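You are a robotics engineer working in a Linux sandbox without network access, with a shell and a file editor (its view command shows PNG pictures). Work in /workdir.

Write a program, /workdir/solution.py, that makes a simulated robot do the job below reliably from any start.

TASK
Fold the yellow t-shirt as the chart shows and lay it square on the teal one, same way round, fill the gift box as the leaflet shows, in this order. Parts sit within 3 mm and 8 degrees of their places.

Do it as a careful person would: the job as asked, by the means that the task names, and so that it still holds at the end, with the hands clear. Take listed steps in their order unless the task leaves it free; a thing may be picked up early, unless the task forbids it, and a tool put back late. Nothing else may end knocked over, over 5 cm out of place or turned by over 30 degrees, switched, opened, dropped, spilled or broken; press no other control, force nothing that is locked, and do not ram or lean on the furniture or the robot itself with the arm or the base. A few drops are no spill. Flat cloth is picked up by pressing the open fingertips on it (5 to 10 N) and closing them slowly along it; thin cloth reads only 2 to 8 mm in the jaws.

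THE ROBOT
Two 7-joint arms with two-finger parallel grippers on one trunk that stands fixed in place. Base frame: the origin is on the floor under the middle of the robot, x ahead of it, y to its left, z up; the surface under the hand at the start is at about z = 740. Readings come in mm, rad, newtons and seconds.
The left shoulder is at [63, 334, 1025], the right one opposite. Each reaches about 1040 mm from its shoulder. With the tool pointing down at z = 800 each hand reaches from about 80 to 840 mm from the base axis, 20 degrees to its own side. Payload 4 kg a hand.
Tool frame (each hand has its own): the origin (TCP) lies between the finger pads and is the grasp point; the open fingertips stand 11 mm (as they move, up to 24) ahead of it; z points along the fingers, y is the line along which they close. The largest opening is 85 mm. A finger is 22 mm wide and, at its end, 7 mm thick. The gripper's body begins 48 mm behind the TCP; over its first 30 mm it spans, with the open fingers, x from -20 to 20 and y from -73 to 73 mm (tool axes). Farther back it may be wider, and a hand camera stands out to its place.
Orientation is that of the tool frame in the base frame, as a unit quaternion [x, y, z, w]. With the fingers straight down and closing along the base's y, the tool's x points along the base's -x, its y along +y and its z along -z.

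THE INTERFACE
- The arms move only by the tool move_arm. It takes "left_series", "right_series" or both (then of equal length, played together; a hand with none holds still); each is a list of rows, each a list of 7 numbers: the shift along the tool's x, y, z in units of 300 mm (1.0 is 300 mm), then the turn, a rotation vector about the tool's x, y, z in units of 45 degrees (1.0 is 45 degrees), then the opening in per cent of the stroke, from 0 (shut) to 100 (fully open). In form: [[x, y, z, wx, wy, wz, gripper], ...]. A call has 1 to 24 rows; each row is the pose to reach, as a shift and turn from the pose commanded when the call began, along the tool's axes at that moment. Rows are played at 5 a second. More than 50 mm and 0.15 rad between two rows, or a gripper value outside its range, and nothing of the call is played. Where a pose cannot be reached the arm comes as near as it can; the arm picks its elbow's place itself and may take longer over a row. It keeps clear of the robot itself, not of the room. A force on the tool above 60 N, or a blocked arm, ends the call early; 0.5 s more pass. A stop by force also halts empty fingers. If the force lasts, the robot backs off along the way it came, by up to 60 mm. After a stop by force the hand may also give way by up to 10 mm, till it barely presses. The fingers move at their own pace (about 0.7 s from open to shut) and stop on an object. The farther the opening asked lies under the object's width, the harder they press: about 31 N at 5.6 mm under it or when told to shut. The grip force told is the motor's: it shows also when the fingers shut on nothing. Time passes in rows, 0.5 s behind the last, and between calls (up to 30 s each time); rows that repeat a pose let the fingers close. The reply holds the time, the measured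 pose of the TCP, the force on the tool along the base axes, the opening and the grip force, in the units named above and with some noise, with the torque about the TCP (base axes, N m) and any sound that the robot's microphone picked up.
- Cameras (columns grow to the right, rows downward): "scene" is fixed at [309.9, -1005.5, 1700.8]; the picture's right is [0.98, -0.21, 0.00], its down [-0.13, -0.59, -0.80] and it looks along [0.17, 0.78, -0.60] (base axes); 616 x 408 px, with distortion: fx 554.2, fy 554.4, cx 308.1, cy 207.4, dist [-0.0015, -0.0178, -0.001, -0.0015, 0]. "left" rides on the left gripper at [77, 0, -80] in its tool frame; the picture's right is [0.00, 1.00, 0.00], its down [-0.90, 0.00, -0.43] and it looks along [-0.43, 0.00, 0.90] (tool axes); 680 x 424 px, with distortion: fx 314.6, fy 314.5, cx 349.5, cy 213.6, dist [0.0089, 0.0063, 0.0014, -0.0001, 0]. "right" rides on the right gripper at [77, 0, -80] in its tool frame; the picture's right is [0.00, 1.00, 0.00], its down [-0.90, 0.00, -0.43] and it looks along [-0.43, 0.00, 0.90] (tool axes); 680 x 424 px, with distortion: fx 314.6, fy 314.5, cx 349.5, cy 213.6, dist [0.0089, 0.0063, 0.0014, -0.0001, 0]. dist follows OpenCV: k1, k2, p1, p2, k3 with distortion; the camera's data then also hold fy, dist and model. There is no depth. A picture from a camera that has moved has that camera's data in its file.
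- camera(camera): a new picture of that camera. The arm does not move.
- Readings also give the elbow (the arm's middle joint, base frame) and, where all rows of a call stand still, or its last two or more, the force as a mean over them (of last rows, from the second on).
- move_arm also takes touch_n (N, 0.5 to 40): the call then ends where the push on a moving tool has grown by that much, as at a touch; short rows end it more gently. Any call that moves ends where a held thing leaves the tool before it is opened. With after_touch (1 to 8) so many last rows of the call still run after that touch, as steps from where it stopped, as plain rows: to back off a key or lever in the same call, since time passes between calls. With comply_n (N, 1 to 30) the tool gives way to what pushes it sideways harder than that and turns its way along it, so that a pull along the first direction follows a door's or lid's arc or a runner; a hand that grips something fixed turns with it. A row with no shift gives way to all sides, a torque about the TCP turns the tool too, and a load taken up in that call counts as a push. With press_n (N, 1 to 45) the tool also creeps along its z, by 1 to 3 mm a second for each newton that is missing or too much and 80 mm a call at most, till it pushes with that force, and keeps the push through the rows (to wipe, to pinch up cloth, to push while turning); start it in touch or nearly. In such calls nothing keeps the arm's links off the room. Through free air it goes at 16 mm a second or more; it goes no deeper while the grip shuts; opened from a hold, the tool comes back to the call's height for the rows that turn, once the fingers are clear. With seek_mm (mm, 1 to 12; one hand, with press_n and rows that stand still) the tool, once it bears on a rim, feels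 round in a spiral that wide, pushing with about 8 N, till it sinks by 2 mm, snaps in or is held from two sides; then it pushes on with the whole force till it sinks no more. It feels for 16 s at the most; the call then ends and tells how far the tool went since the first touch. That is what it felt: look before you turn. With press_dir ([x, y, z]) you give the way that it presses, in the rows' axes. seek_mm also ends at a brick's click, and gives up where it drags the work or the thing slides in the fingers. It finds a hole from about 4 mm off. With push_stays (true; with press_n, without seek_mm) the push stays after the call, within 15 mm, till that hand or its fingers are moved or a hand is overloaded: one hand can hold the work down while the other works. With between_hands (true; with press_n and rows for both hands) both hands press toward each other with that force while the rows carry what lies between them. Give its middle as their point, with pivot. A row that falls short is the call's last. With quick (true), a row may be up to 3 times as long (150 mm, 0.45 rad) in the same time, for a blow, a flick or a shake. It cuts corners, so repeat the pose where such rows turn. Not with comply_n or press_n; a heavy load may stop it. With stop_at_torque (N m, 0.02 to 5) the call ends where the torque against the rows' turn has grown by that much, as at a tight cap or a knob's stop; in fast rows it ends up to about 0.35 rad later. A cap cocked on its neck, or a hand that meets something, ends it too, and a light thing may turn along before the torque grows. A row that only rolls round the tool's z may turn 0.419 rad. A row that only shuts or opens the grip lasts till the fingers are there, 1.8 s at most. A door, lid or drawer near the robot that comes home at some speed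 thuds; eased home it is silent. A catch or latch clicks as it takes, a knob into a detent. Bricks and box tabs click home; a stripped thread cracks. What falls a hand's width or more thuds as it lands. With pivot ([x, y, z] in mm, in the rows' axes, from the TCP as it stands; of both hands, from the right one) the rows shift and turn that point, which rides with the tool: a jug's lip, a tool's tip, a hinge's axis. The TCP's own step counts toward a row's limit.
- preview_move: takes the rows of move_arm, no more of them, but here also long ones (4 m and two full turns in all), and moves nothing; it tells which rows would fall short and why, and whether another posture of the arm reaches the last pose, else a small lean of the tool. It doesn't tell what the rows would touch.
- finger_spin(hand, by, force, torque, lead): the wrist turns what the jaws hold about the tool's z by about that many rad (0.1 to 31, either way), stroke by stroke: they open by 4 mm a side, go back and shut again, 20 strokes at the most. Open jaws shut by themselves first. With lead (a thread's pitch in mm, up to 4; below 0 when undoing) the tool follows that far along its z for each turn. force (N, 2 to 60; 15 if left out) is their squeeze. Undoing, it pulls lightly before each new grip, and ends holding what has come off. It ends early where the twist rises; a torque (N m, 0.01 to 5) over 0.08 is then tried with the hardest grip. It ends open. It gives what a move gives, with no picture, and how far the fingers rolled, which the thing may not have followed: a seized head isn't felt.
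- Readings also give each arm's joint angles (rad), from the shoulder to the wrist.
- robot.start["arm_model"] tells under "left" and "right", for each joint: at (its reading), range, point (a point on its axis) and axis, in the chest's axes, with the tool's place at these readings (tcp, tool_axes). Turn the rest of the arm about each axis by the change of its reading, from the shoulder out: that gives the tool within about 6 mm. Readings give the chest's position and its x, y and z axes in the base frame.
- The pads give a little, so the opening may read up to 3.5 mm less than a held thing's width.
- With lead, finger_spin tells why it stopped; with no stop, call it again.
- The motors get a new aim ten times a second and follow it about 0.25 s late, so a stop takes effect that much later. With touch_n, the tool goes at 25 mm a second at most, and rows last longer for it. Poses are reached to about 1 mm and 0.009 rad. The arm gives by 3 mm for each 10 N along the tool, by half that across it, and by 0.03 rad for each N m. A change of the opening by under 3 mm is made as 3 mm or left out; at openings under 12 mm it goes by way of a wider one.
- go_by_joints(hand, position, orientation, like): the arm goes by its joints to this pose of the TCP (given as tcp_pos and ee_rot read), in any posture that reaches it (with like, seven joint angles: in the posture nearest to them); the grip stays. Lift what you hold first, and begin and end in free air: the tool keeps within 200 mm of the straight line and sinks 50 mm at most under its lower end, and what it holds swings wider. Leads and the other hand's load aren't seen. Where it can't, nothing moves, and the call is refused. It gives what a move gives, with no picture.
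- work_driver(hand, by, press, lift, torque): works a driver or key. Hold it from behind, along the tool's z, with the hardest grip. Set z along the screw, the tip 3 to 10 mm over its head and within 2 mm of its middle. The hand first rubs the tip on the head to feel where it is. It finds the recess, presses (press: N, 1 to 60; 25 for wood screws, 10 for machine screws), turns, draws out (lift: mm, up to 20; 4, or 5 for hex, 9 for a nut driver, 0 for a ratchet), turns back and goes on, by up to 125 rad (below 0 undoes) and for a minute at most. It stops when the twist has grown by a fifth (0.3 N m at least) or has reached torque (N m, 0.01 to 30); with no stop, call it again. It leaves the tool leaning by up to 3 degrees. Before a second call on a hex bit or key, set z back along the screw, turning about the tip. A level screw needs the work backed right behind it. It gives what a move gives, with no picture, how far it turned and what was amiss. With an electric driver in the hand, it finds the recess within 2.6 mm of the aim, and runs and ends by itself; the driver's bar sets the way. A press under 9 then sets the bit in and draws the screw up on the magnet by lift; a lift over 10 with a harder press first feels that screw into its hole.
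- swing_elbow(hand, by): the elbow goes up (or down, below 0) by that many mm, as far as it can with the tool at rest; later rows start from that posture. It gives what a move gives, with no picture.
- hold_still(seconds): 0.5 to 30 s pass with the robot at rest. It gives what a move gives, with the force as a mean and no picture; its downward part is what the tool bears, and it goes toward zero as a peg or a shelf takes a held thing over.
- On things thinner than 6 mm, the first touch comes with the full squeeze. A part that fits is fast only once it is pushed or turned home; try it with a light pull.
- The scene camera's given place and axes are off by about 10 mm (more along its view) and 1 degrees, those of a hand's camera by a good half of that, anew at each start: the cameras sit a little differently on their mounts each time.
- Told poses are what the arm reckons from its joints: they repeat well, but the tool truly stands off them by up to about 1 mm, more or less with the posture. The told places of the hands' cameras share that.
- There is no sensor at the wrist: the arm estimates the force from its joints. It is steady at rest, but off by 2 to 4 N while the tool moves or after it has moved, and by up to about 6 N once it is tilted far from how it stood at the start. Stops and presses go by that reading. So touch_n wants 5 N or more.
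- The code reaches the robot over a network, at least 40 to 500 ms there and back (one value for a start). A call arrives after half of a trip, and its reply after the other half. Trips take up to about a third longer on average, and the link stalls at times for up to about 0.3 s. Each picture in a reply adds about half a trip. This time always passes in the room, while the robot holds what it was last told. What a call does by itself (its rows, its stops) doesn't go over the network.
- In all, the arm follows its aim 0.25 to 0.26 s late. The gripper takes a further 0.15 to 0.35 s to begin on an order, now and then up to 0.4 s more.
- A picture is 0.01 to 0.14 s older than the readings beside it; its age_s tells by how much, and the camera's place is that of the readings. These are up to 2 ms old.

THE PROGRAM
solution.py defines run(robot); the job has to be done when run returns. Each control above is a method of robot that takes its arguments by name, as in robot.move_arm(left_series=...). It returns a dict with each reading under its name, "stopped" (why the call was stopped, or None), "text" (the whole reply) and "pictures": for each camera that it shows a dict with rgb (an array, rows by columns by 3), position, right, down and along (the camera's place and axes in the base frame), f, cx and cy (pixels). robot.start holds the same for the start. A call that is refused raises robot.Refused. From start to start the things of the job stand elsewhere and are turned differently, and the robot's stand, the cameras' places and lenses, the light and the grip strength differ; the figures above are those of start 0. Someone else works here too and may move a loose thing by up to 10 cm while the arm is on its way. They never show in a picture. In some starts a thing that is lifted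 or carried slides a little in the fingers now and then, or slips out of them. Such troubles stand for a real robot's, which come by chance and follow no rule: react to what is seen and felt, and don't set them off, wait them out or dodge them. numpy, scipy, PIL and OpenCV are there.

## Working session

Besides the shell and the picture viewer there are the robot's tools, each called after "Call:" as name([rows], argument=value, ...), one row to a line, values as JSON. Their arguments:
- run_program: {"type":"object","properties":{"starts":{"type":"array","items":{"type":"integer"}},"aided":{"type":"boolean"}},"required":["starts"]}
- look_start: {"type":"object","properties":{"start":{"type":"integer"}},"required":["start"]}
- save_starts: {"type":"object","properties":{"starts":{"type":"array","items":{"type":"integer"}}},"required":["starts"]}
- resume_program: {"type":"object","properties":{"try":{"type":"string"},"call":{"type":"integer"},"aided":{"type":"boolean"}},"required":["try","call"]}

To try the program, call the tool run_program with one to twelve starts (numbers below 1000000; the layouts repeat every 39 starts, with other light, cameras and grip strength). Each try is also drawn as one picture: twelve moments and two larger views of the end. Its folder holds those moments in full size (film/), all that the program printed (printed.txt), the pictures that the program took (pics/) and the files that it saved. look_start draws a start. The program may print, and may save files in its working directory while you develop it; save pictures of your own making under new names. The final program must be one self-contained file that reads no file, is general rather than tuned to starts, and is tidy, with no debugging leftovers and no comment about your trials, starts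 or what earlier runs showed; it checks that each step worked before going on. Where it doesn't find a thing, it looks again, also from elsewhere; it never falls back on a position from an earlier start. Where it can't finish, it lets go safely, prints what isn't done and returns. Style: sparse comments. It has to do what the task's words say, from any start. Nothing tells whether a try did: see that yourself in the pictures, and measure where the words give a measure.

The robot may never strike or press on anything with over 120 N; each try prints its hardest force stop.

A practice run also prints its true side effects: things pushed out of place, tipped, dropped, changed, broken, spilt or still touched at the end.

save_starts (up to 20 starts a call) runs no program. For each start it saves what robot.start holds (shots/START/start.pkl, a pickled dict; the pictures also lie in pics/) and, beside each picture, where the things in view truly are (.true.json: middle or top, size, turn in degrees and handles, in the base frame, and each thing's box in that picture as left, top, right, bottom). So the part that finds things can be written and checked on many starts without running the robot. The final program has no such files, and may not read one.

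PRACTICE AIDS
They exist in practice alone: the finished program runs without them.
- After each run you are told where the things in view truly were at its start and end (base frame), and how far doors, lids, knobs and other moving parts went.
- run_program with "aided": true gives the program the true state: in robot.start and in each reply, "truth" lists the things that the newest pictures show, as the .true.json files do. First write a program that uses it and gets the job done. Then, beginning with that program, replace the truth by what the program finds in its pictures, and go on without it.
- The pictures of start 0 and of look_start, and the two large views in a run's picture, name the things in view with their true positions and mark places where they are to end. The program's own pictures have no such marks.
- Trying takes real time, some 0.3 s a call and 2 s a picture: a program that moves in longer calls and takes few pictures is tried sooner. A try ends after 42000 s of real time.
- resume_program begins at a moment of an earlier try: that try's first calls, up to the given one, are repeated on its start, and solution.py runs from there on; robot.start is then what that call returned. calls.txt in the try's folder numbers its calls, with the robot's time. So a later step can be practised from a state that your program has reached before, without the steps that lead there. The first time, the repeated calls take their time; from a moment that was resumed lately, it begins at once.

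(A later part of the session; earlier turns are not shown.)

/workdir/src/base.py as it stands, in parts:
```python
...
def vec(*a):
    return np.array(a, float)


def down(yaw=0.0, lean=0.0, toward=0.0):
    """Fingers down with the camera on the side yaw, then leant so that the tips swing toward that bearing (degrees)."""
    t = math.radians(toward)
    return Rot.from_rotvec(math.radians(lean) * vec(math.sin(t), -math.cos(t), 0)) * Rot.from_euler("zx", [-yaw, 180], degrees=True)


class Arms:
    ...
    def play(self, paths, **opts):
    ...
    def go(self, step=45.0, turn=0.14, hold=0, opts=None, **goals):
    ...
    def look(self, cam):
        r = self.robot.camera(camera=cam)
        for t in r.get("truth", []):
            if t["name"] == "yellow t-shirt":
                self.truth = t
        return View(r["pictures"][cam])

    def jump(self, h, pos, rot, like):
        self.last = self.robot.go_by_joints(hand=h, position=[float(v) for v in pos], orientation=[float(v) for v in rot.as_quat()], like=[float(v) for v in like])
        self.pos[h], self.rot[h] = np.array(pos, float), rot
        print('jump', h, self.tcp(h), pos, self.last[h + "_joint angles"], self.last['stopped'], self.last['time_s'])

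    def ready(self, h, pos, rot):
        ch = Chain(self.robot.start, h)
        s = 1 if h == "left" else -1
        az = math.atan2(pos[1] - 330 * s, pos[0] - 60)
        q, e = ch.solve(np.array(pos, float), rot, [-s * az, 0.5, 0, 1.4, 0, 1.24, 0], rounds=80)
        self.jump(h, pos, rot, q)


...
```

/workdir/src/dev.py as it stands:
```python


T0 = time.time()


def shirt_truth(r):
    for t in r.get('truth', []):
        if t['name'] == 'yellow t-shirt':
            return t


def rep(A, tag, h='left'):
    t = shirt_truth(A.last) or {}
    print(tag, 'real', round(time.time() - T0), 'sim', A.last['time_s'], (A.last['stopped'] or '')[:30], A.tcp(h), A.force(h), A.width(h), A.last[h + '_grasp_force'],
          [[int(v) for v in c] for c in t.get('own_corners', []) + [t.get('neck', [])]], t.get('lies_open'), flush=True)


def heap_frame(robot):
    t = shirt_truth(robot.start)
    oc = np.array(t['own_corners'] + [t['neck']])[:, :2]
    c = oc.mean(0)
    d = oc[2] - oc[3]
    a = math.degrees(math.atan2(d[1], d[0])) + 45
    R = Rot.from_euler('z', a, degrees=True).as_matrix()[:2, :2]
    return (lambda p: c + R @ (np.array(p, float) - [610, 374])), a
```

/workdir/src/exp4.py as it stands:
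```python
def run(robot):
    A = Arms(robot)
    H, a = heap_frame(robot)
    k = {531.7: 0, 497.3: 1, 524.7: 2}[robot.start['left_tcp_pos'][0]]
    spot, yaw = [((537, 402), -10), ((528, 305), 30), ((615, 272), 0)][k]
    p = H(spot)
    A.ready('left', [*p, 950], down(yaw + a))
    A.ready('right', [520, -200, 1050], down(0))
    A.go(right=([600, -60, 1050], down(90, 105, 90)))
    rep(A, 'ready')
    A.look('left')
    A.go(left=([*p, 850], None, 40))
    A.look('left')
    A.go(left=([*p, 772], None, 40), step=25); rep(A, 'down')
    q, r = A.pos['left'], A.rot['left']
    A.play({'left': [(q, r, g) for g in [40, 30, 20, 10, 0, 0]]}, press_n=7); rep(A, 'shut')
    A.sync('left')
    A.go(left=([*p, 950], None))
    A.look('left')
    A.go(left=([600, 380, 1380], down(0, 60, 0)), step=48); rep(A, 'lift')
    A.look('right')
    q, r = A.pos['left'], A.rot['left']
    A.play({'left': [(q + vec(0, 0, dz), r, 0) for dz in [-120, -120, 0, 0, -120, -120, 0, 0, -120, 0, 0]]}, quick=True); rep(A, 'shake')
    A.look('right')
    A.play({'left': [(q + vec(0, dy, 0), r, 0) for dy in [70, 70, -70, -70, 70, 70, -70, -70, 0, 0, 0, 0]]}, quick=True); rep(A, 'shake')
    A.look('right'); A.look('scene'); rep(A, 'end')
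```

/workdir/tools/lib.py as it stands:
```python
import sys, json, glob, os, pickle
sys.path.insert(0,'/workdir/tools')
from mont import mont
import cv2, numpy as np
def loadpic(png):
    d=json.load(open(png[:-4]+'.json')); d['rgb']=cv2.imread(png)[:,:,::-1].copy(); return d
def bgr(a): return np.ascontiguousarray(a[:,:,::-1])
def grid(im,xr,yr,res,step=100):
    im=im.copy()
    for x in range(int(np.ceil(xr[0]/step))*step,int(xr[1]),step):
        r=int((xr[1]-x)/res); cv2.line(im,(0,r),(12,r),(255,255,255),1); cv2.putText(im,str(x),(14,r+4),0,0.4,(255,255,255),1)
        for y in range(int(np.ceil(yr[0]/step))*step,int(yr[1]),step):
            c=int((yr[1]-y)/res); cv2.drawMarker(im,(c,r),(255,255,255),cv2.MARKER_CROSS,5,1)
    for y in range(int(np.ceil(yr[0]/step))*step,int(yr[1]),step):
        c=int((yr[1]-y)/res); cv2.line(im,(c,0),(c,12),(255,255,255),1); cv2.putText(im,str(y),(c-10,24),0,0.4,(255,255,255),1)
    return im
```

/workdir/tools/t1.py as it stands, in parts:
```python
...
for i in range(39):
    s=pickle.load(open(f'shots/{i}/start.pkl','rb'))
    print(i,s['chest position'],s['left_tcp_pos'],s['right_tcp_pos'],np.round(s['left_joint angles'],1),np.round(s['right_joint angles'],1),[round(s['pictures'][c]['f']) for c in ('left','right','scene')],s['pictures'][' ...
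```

View /workdir/view/a.png

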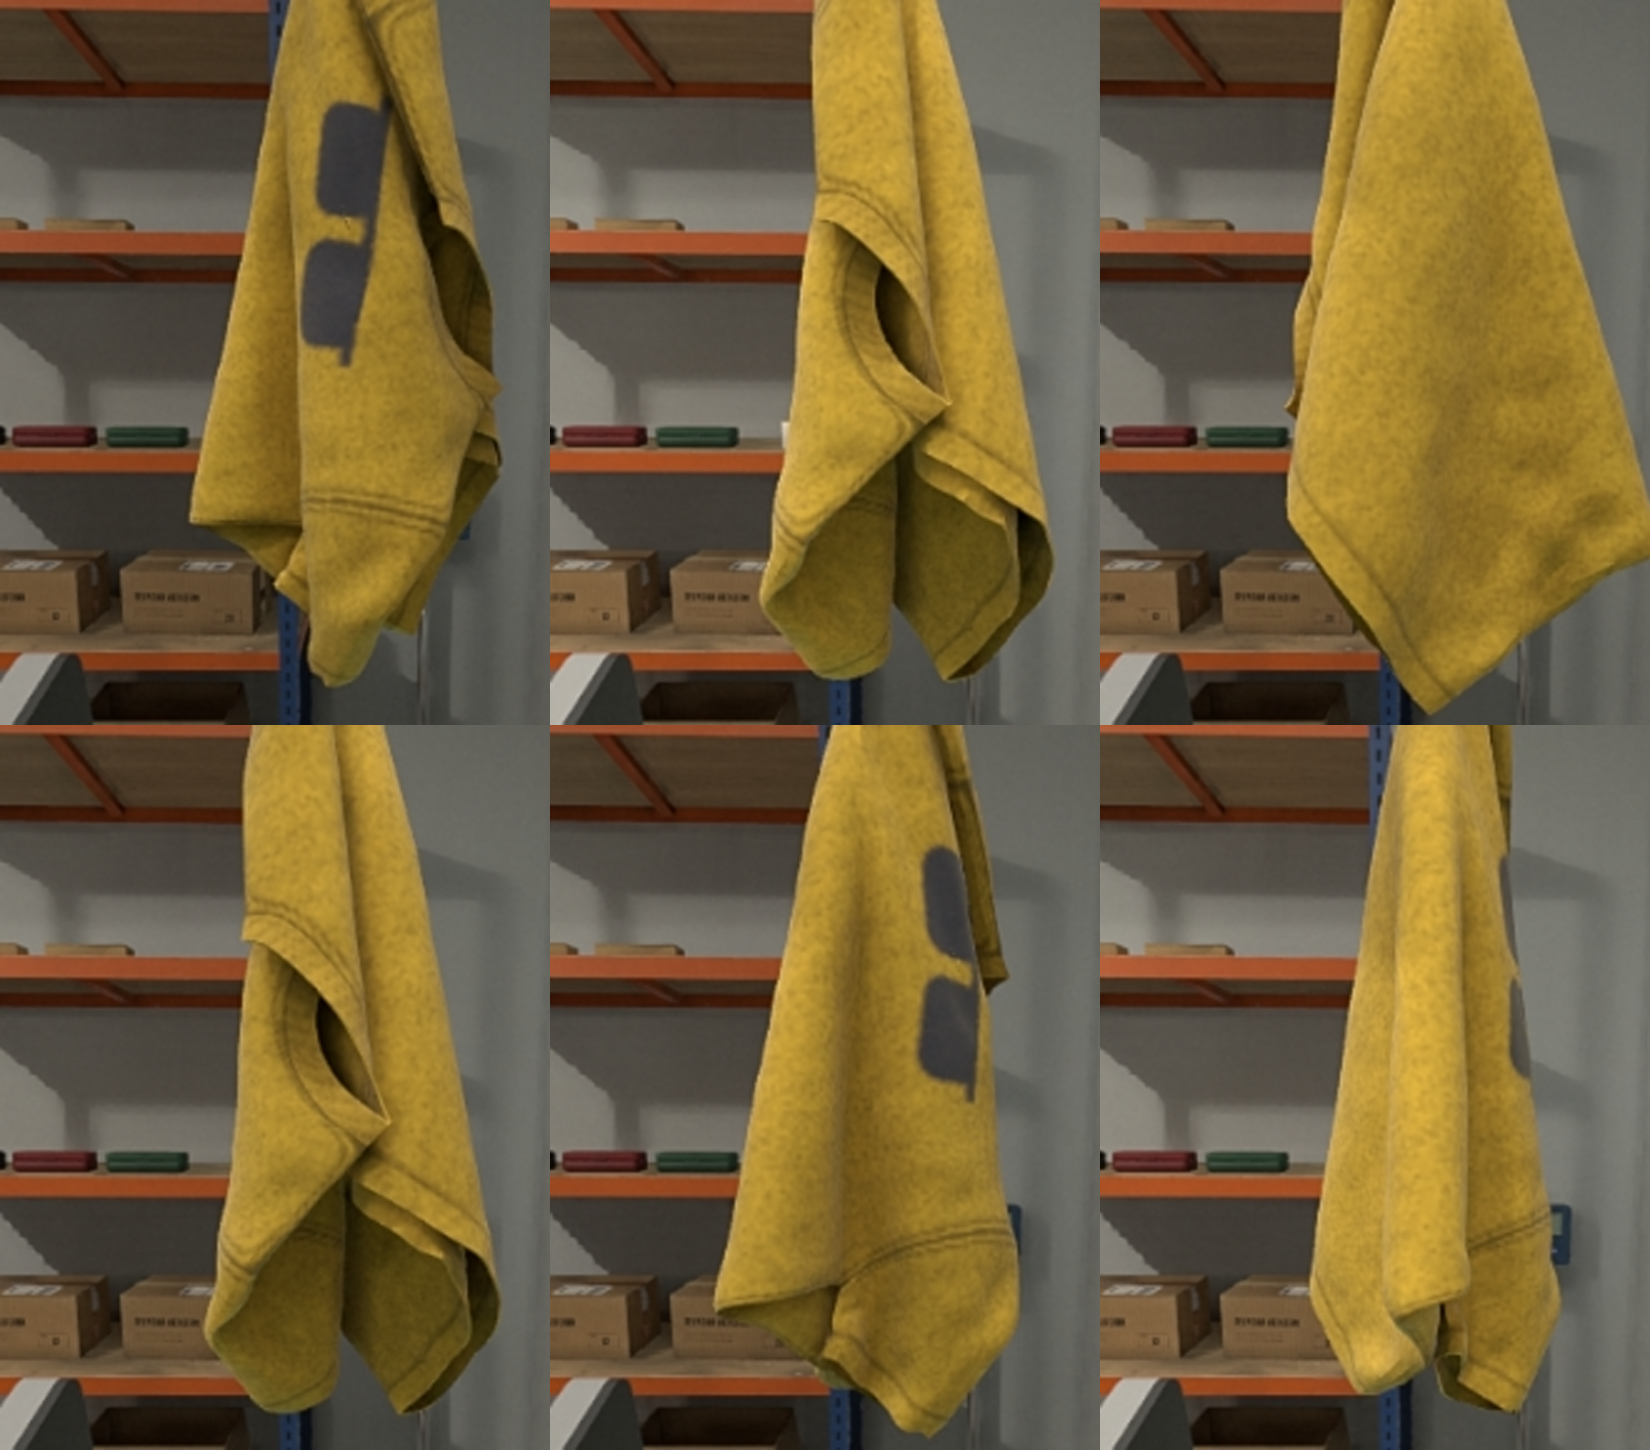

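```bash
cd /workdir; python3 - <<'E'
import sys; sys.path.insert(0,'tools')
from lib import *
B={}
for i in range(39):
    T={}
    for f in glob.glob(f'/workdir/shots/{i}/pics/*.true.json'):
        for t in json.load(open(f))['things']: T[t['name']]=t
    s=pickle.load(open(f'shots/{i}/start.pkl','rb'))
    b=T['gift box']['centre'][:2] if 'gift box' in T else {22:[720,-130],24:[770,-130],28:[770,-130]}[i]
    B[i]=dict(key=[*s['left_tcp_pos'],*s['right_tcp_pos']],box=b)
    print(i,b,max(t['centre'][1]-b[1]+(50 if 'case' in n else 15) for n,t in T.items() if 'size' in t and 'gift' not in n and 'teal' not in n),np.round(s['pictures']['scene']['position']),end=' | ')
json.dump(B,open('tools/starts.json','w'))
open('src/keys.py','w').write('\nSTARTS = '+repr({k:(v['key'],v['box']) for k,v in B.items()})+'''

def which(robot):
    k = np.r_[robot.start['left_tcp_pos'], robot.start['right_tcp_pos']]
    return min(STARTS, key=lambda i: np.linalg.norm(k - STARTS[i][0]))
''')
E
cat > src/exp6.py <<'E'

def run(robot):
    A = Arms(robot)
    H, a = heap_frame(robot)
    n = which(robot); bx, by = STARTS[n][1]
    k = [12, 25, 16, 30, 31, 26, 32, 11].index(n)
    yc = by + 440; front = bx - 470
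    p = H((540, 403))
    A.ready('left', [*p, 950], down(-10 + a))
    A.ready('right', [520, -200, 1050], down(0))
    A.go(right=([540, yc-380, 1030], down(90, 100, 90)), left=([*p, 800], None, 40))
    A.go(left=([*p, 768], None, 40), step=20); rep(A, 'down')
    q, r = A.pos['left'], A.rot['left']
    A.play({'left': [(q, r, g) for g in [30, 20, 10, 0, 0, 0, 0]]}); rep(A, 'shut')
    A.go(left=([*p, 1000], None))
    yaw = [-75, 20][k % 2]
    A.go(left=([540, yc-20, 1380], down(yaw, 45, yaw*0.25)), hold=6); rep(A, 'lift')
    A.look('right')
    A.last = robot.hold_still(seconds=0.6); rep(A, 'still')
    A.look('right')
    c = np.array(A.truth['own_corners'][2]); hem = np.array(A.truth['own_corners'][1])
    g = c + vec(0, 5 if k % 2 else 12, 22)
    A.go(right=(g - vec(0, 100, -15), down(90, 80, 90), 70)); A.look('right')
    A.go(right=(g, None), step=35, hold=1); A.look('right')
    A.go(right=(None, None, 0), hold=4); rep(A, 'grasp', 'right'); A.look('right')
    xs = front + 560
    A.go(left=([600, yc + 130, 1280], down(-90, 30, -20)), right=([600, yc - 150, 1080], down(90, 50, 70)))
    A.look('scene')
    half = [195, 205][k // 4]
    lean = [0, 25][(k // 2) % 2]
    A.go(left=([xs, yc + half, 1130], down(-90, 25, 0)), right=([xs, yc - half, 1130], down(90, 35, 30)), hold=3); rep(A, 'spread'); rep(A, 'spread', 'right')
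    A.look('scene'); A.look('left'); A.look('right')
    A.go(left=([xs-20, yc + half, 1050], None), right=([xs-20, yc - half, 1050], None), step=30)
    A.go(left=([xs-300, yc + half, 820], down(-90, 0, 0)), right=([xs-300, yc - half, 820], down(90, 0, 30)), step=35)
    A.look('scene')
    A.go(left=([front+150, yc + half, 772], None), right=([front+150, yc - half, 772], None), step=30, hold=1); rep(A, 'laid')
    A.go(left=(None, None, 50), right=(None, None, 50), hold=2)
    A.go(left=(A.pos['left'] + vec(0, 20, 120), None), right=(A.pos['right'] + vec(0, -20, 120), None))
    A.go(left=([front+250, yc, 1120], down(0, 25, 0), 100), right=([480, -200, 1050], down(0))); rep(A, 'end')
    A.look('left')
E
cat src/base.py src/vision0.py src/kin.py src/dev.py src/keys.py src/exp6.py > solution.py
```

```text
0 [720.0, -130.0] 328.0 [  310. -1006.  1701.] | 1 [670.0, -130.0] 323.0 [ 207.  806. 1560.] | 2 [770.0, -180.0] 259.0 [ 238.  760. 1471.] | 3 [720.0, -230.0] 306.0 [  224. -1278.  1225.] | 4 [720.0, -130.0] 340.0 [ 318.  -68. 1913.] | 5 [770.0, -280.0] 302.0 [  91.  875. 1699.] | 6 [720.0, -230.0] 409.0 [ 261.  658. 1569.] | 7 [670.0, -180.0] 328.0 [ 157.  811. 1581.] | 8 [720.0, -130.0] 239.0 [ 165.  604. 1605.] | 9 [720.0, -80.0] 246.0 [ 263.  848. 1590.] | 10 [720.0, -80.0] 286.0 [ -376. -1526.  2153.] | 11 [670.0, -180.0] 270.0 [ 346. -260. 1858.] | 12 [670.0, -380.0] 265.0 [ 107.  487. 2033.] | 13 [770.0, -180.0] 257.0 [ 124.  675. 1573.] | 14 [720.0, -80.0] 236.0 [ 304.  858. 1619.] | 15 [670.0, -30.0] 352.0 [  64.  405. 2234.] | 16 [670.0, -80.0] 193.0 [ 171. -804. 1227.] | 17 [670.0, -80.0] 257.0 [  -8.  235. 2236.] | 18 [720.0, -130.0] 304.0 [ 317.  814. 1616.] | 19 [670.0, -180.0] 297.0 [ 261. 1013. 1201.] | 20 [720.0, -180.0] 334.0 [ 293. -727. 1498.] | 21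 [670.0, -130.0] 235.0 [ 106.  844. 1413.] | 22 [720, -130] 258.0 [ 217.  -72. 1928.] | 23 [770.0, -80.0] 247.0 [ 309.  717. 1719.] | 24 [770, -130] 297.0 [ 331. -550. 1709.] | 25 [720.0, -230.0] 243.0 [ 420. -716. 1631.] | 26 [670.0, -180.0] 234.0 [ 272.  820. 1496.] | 27 [720.0, -130.0] 257.0 [  17.  799. 1490.] | 28 [770, -130] 278.0 [ 218. -965. 1639.] | 29 [720.0, -30.0] 278.0 [ 218.  750. 1694.] | 30 [670.0, -80.0] 226.0 [ 274.  888. 1579.] | 31 [720.0, -130.0] 195.0 [ 252.  898. 1428.] | 32 [670.0, -80.0] 276.0 [ 217.  843. 1610.] | 33 [670.0, -180.0] 325.0 [ 137. -648. 2067.] | 34 [770.0, -180.0] 321.0 [ 268. -925. 1719.] | 35 [670.0, -280.0] 306.0 [ 296.  -95. 1903.] | 36 [670.0, -180.0] 274.0 [ 152.  366. 2177.] | 37 [720.0, -180.0] 271.0 [ 373. -872. 1629.] | 38 [670.0, -230.0] 336.0 [ 281.  330. 1878.] | 
```

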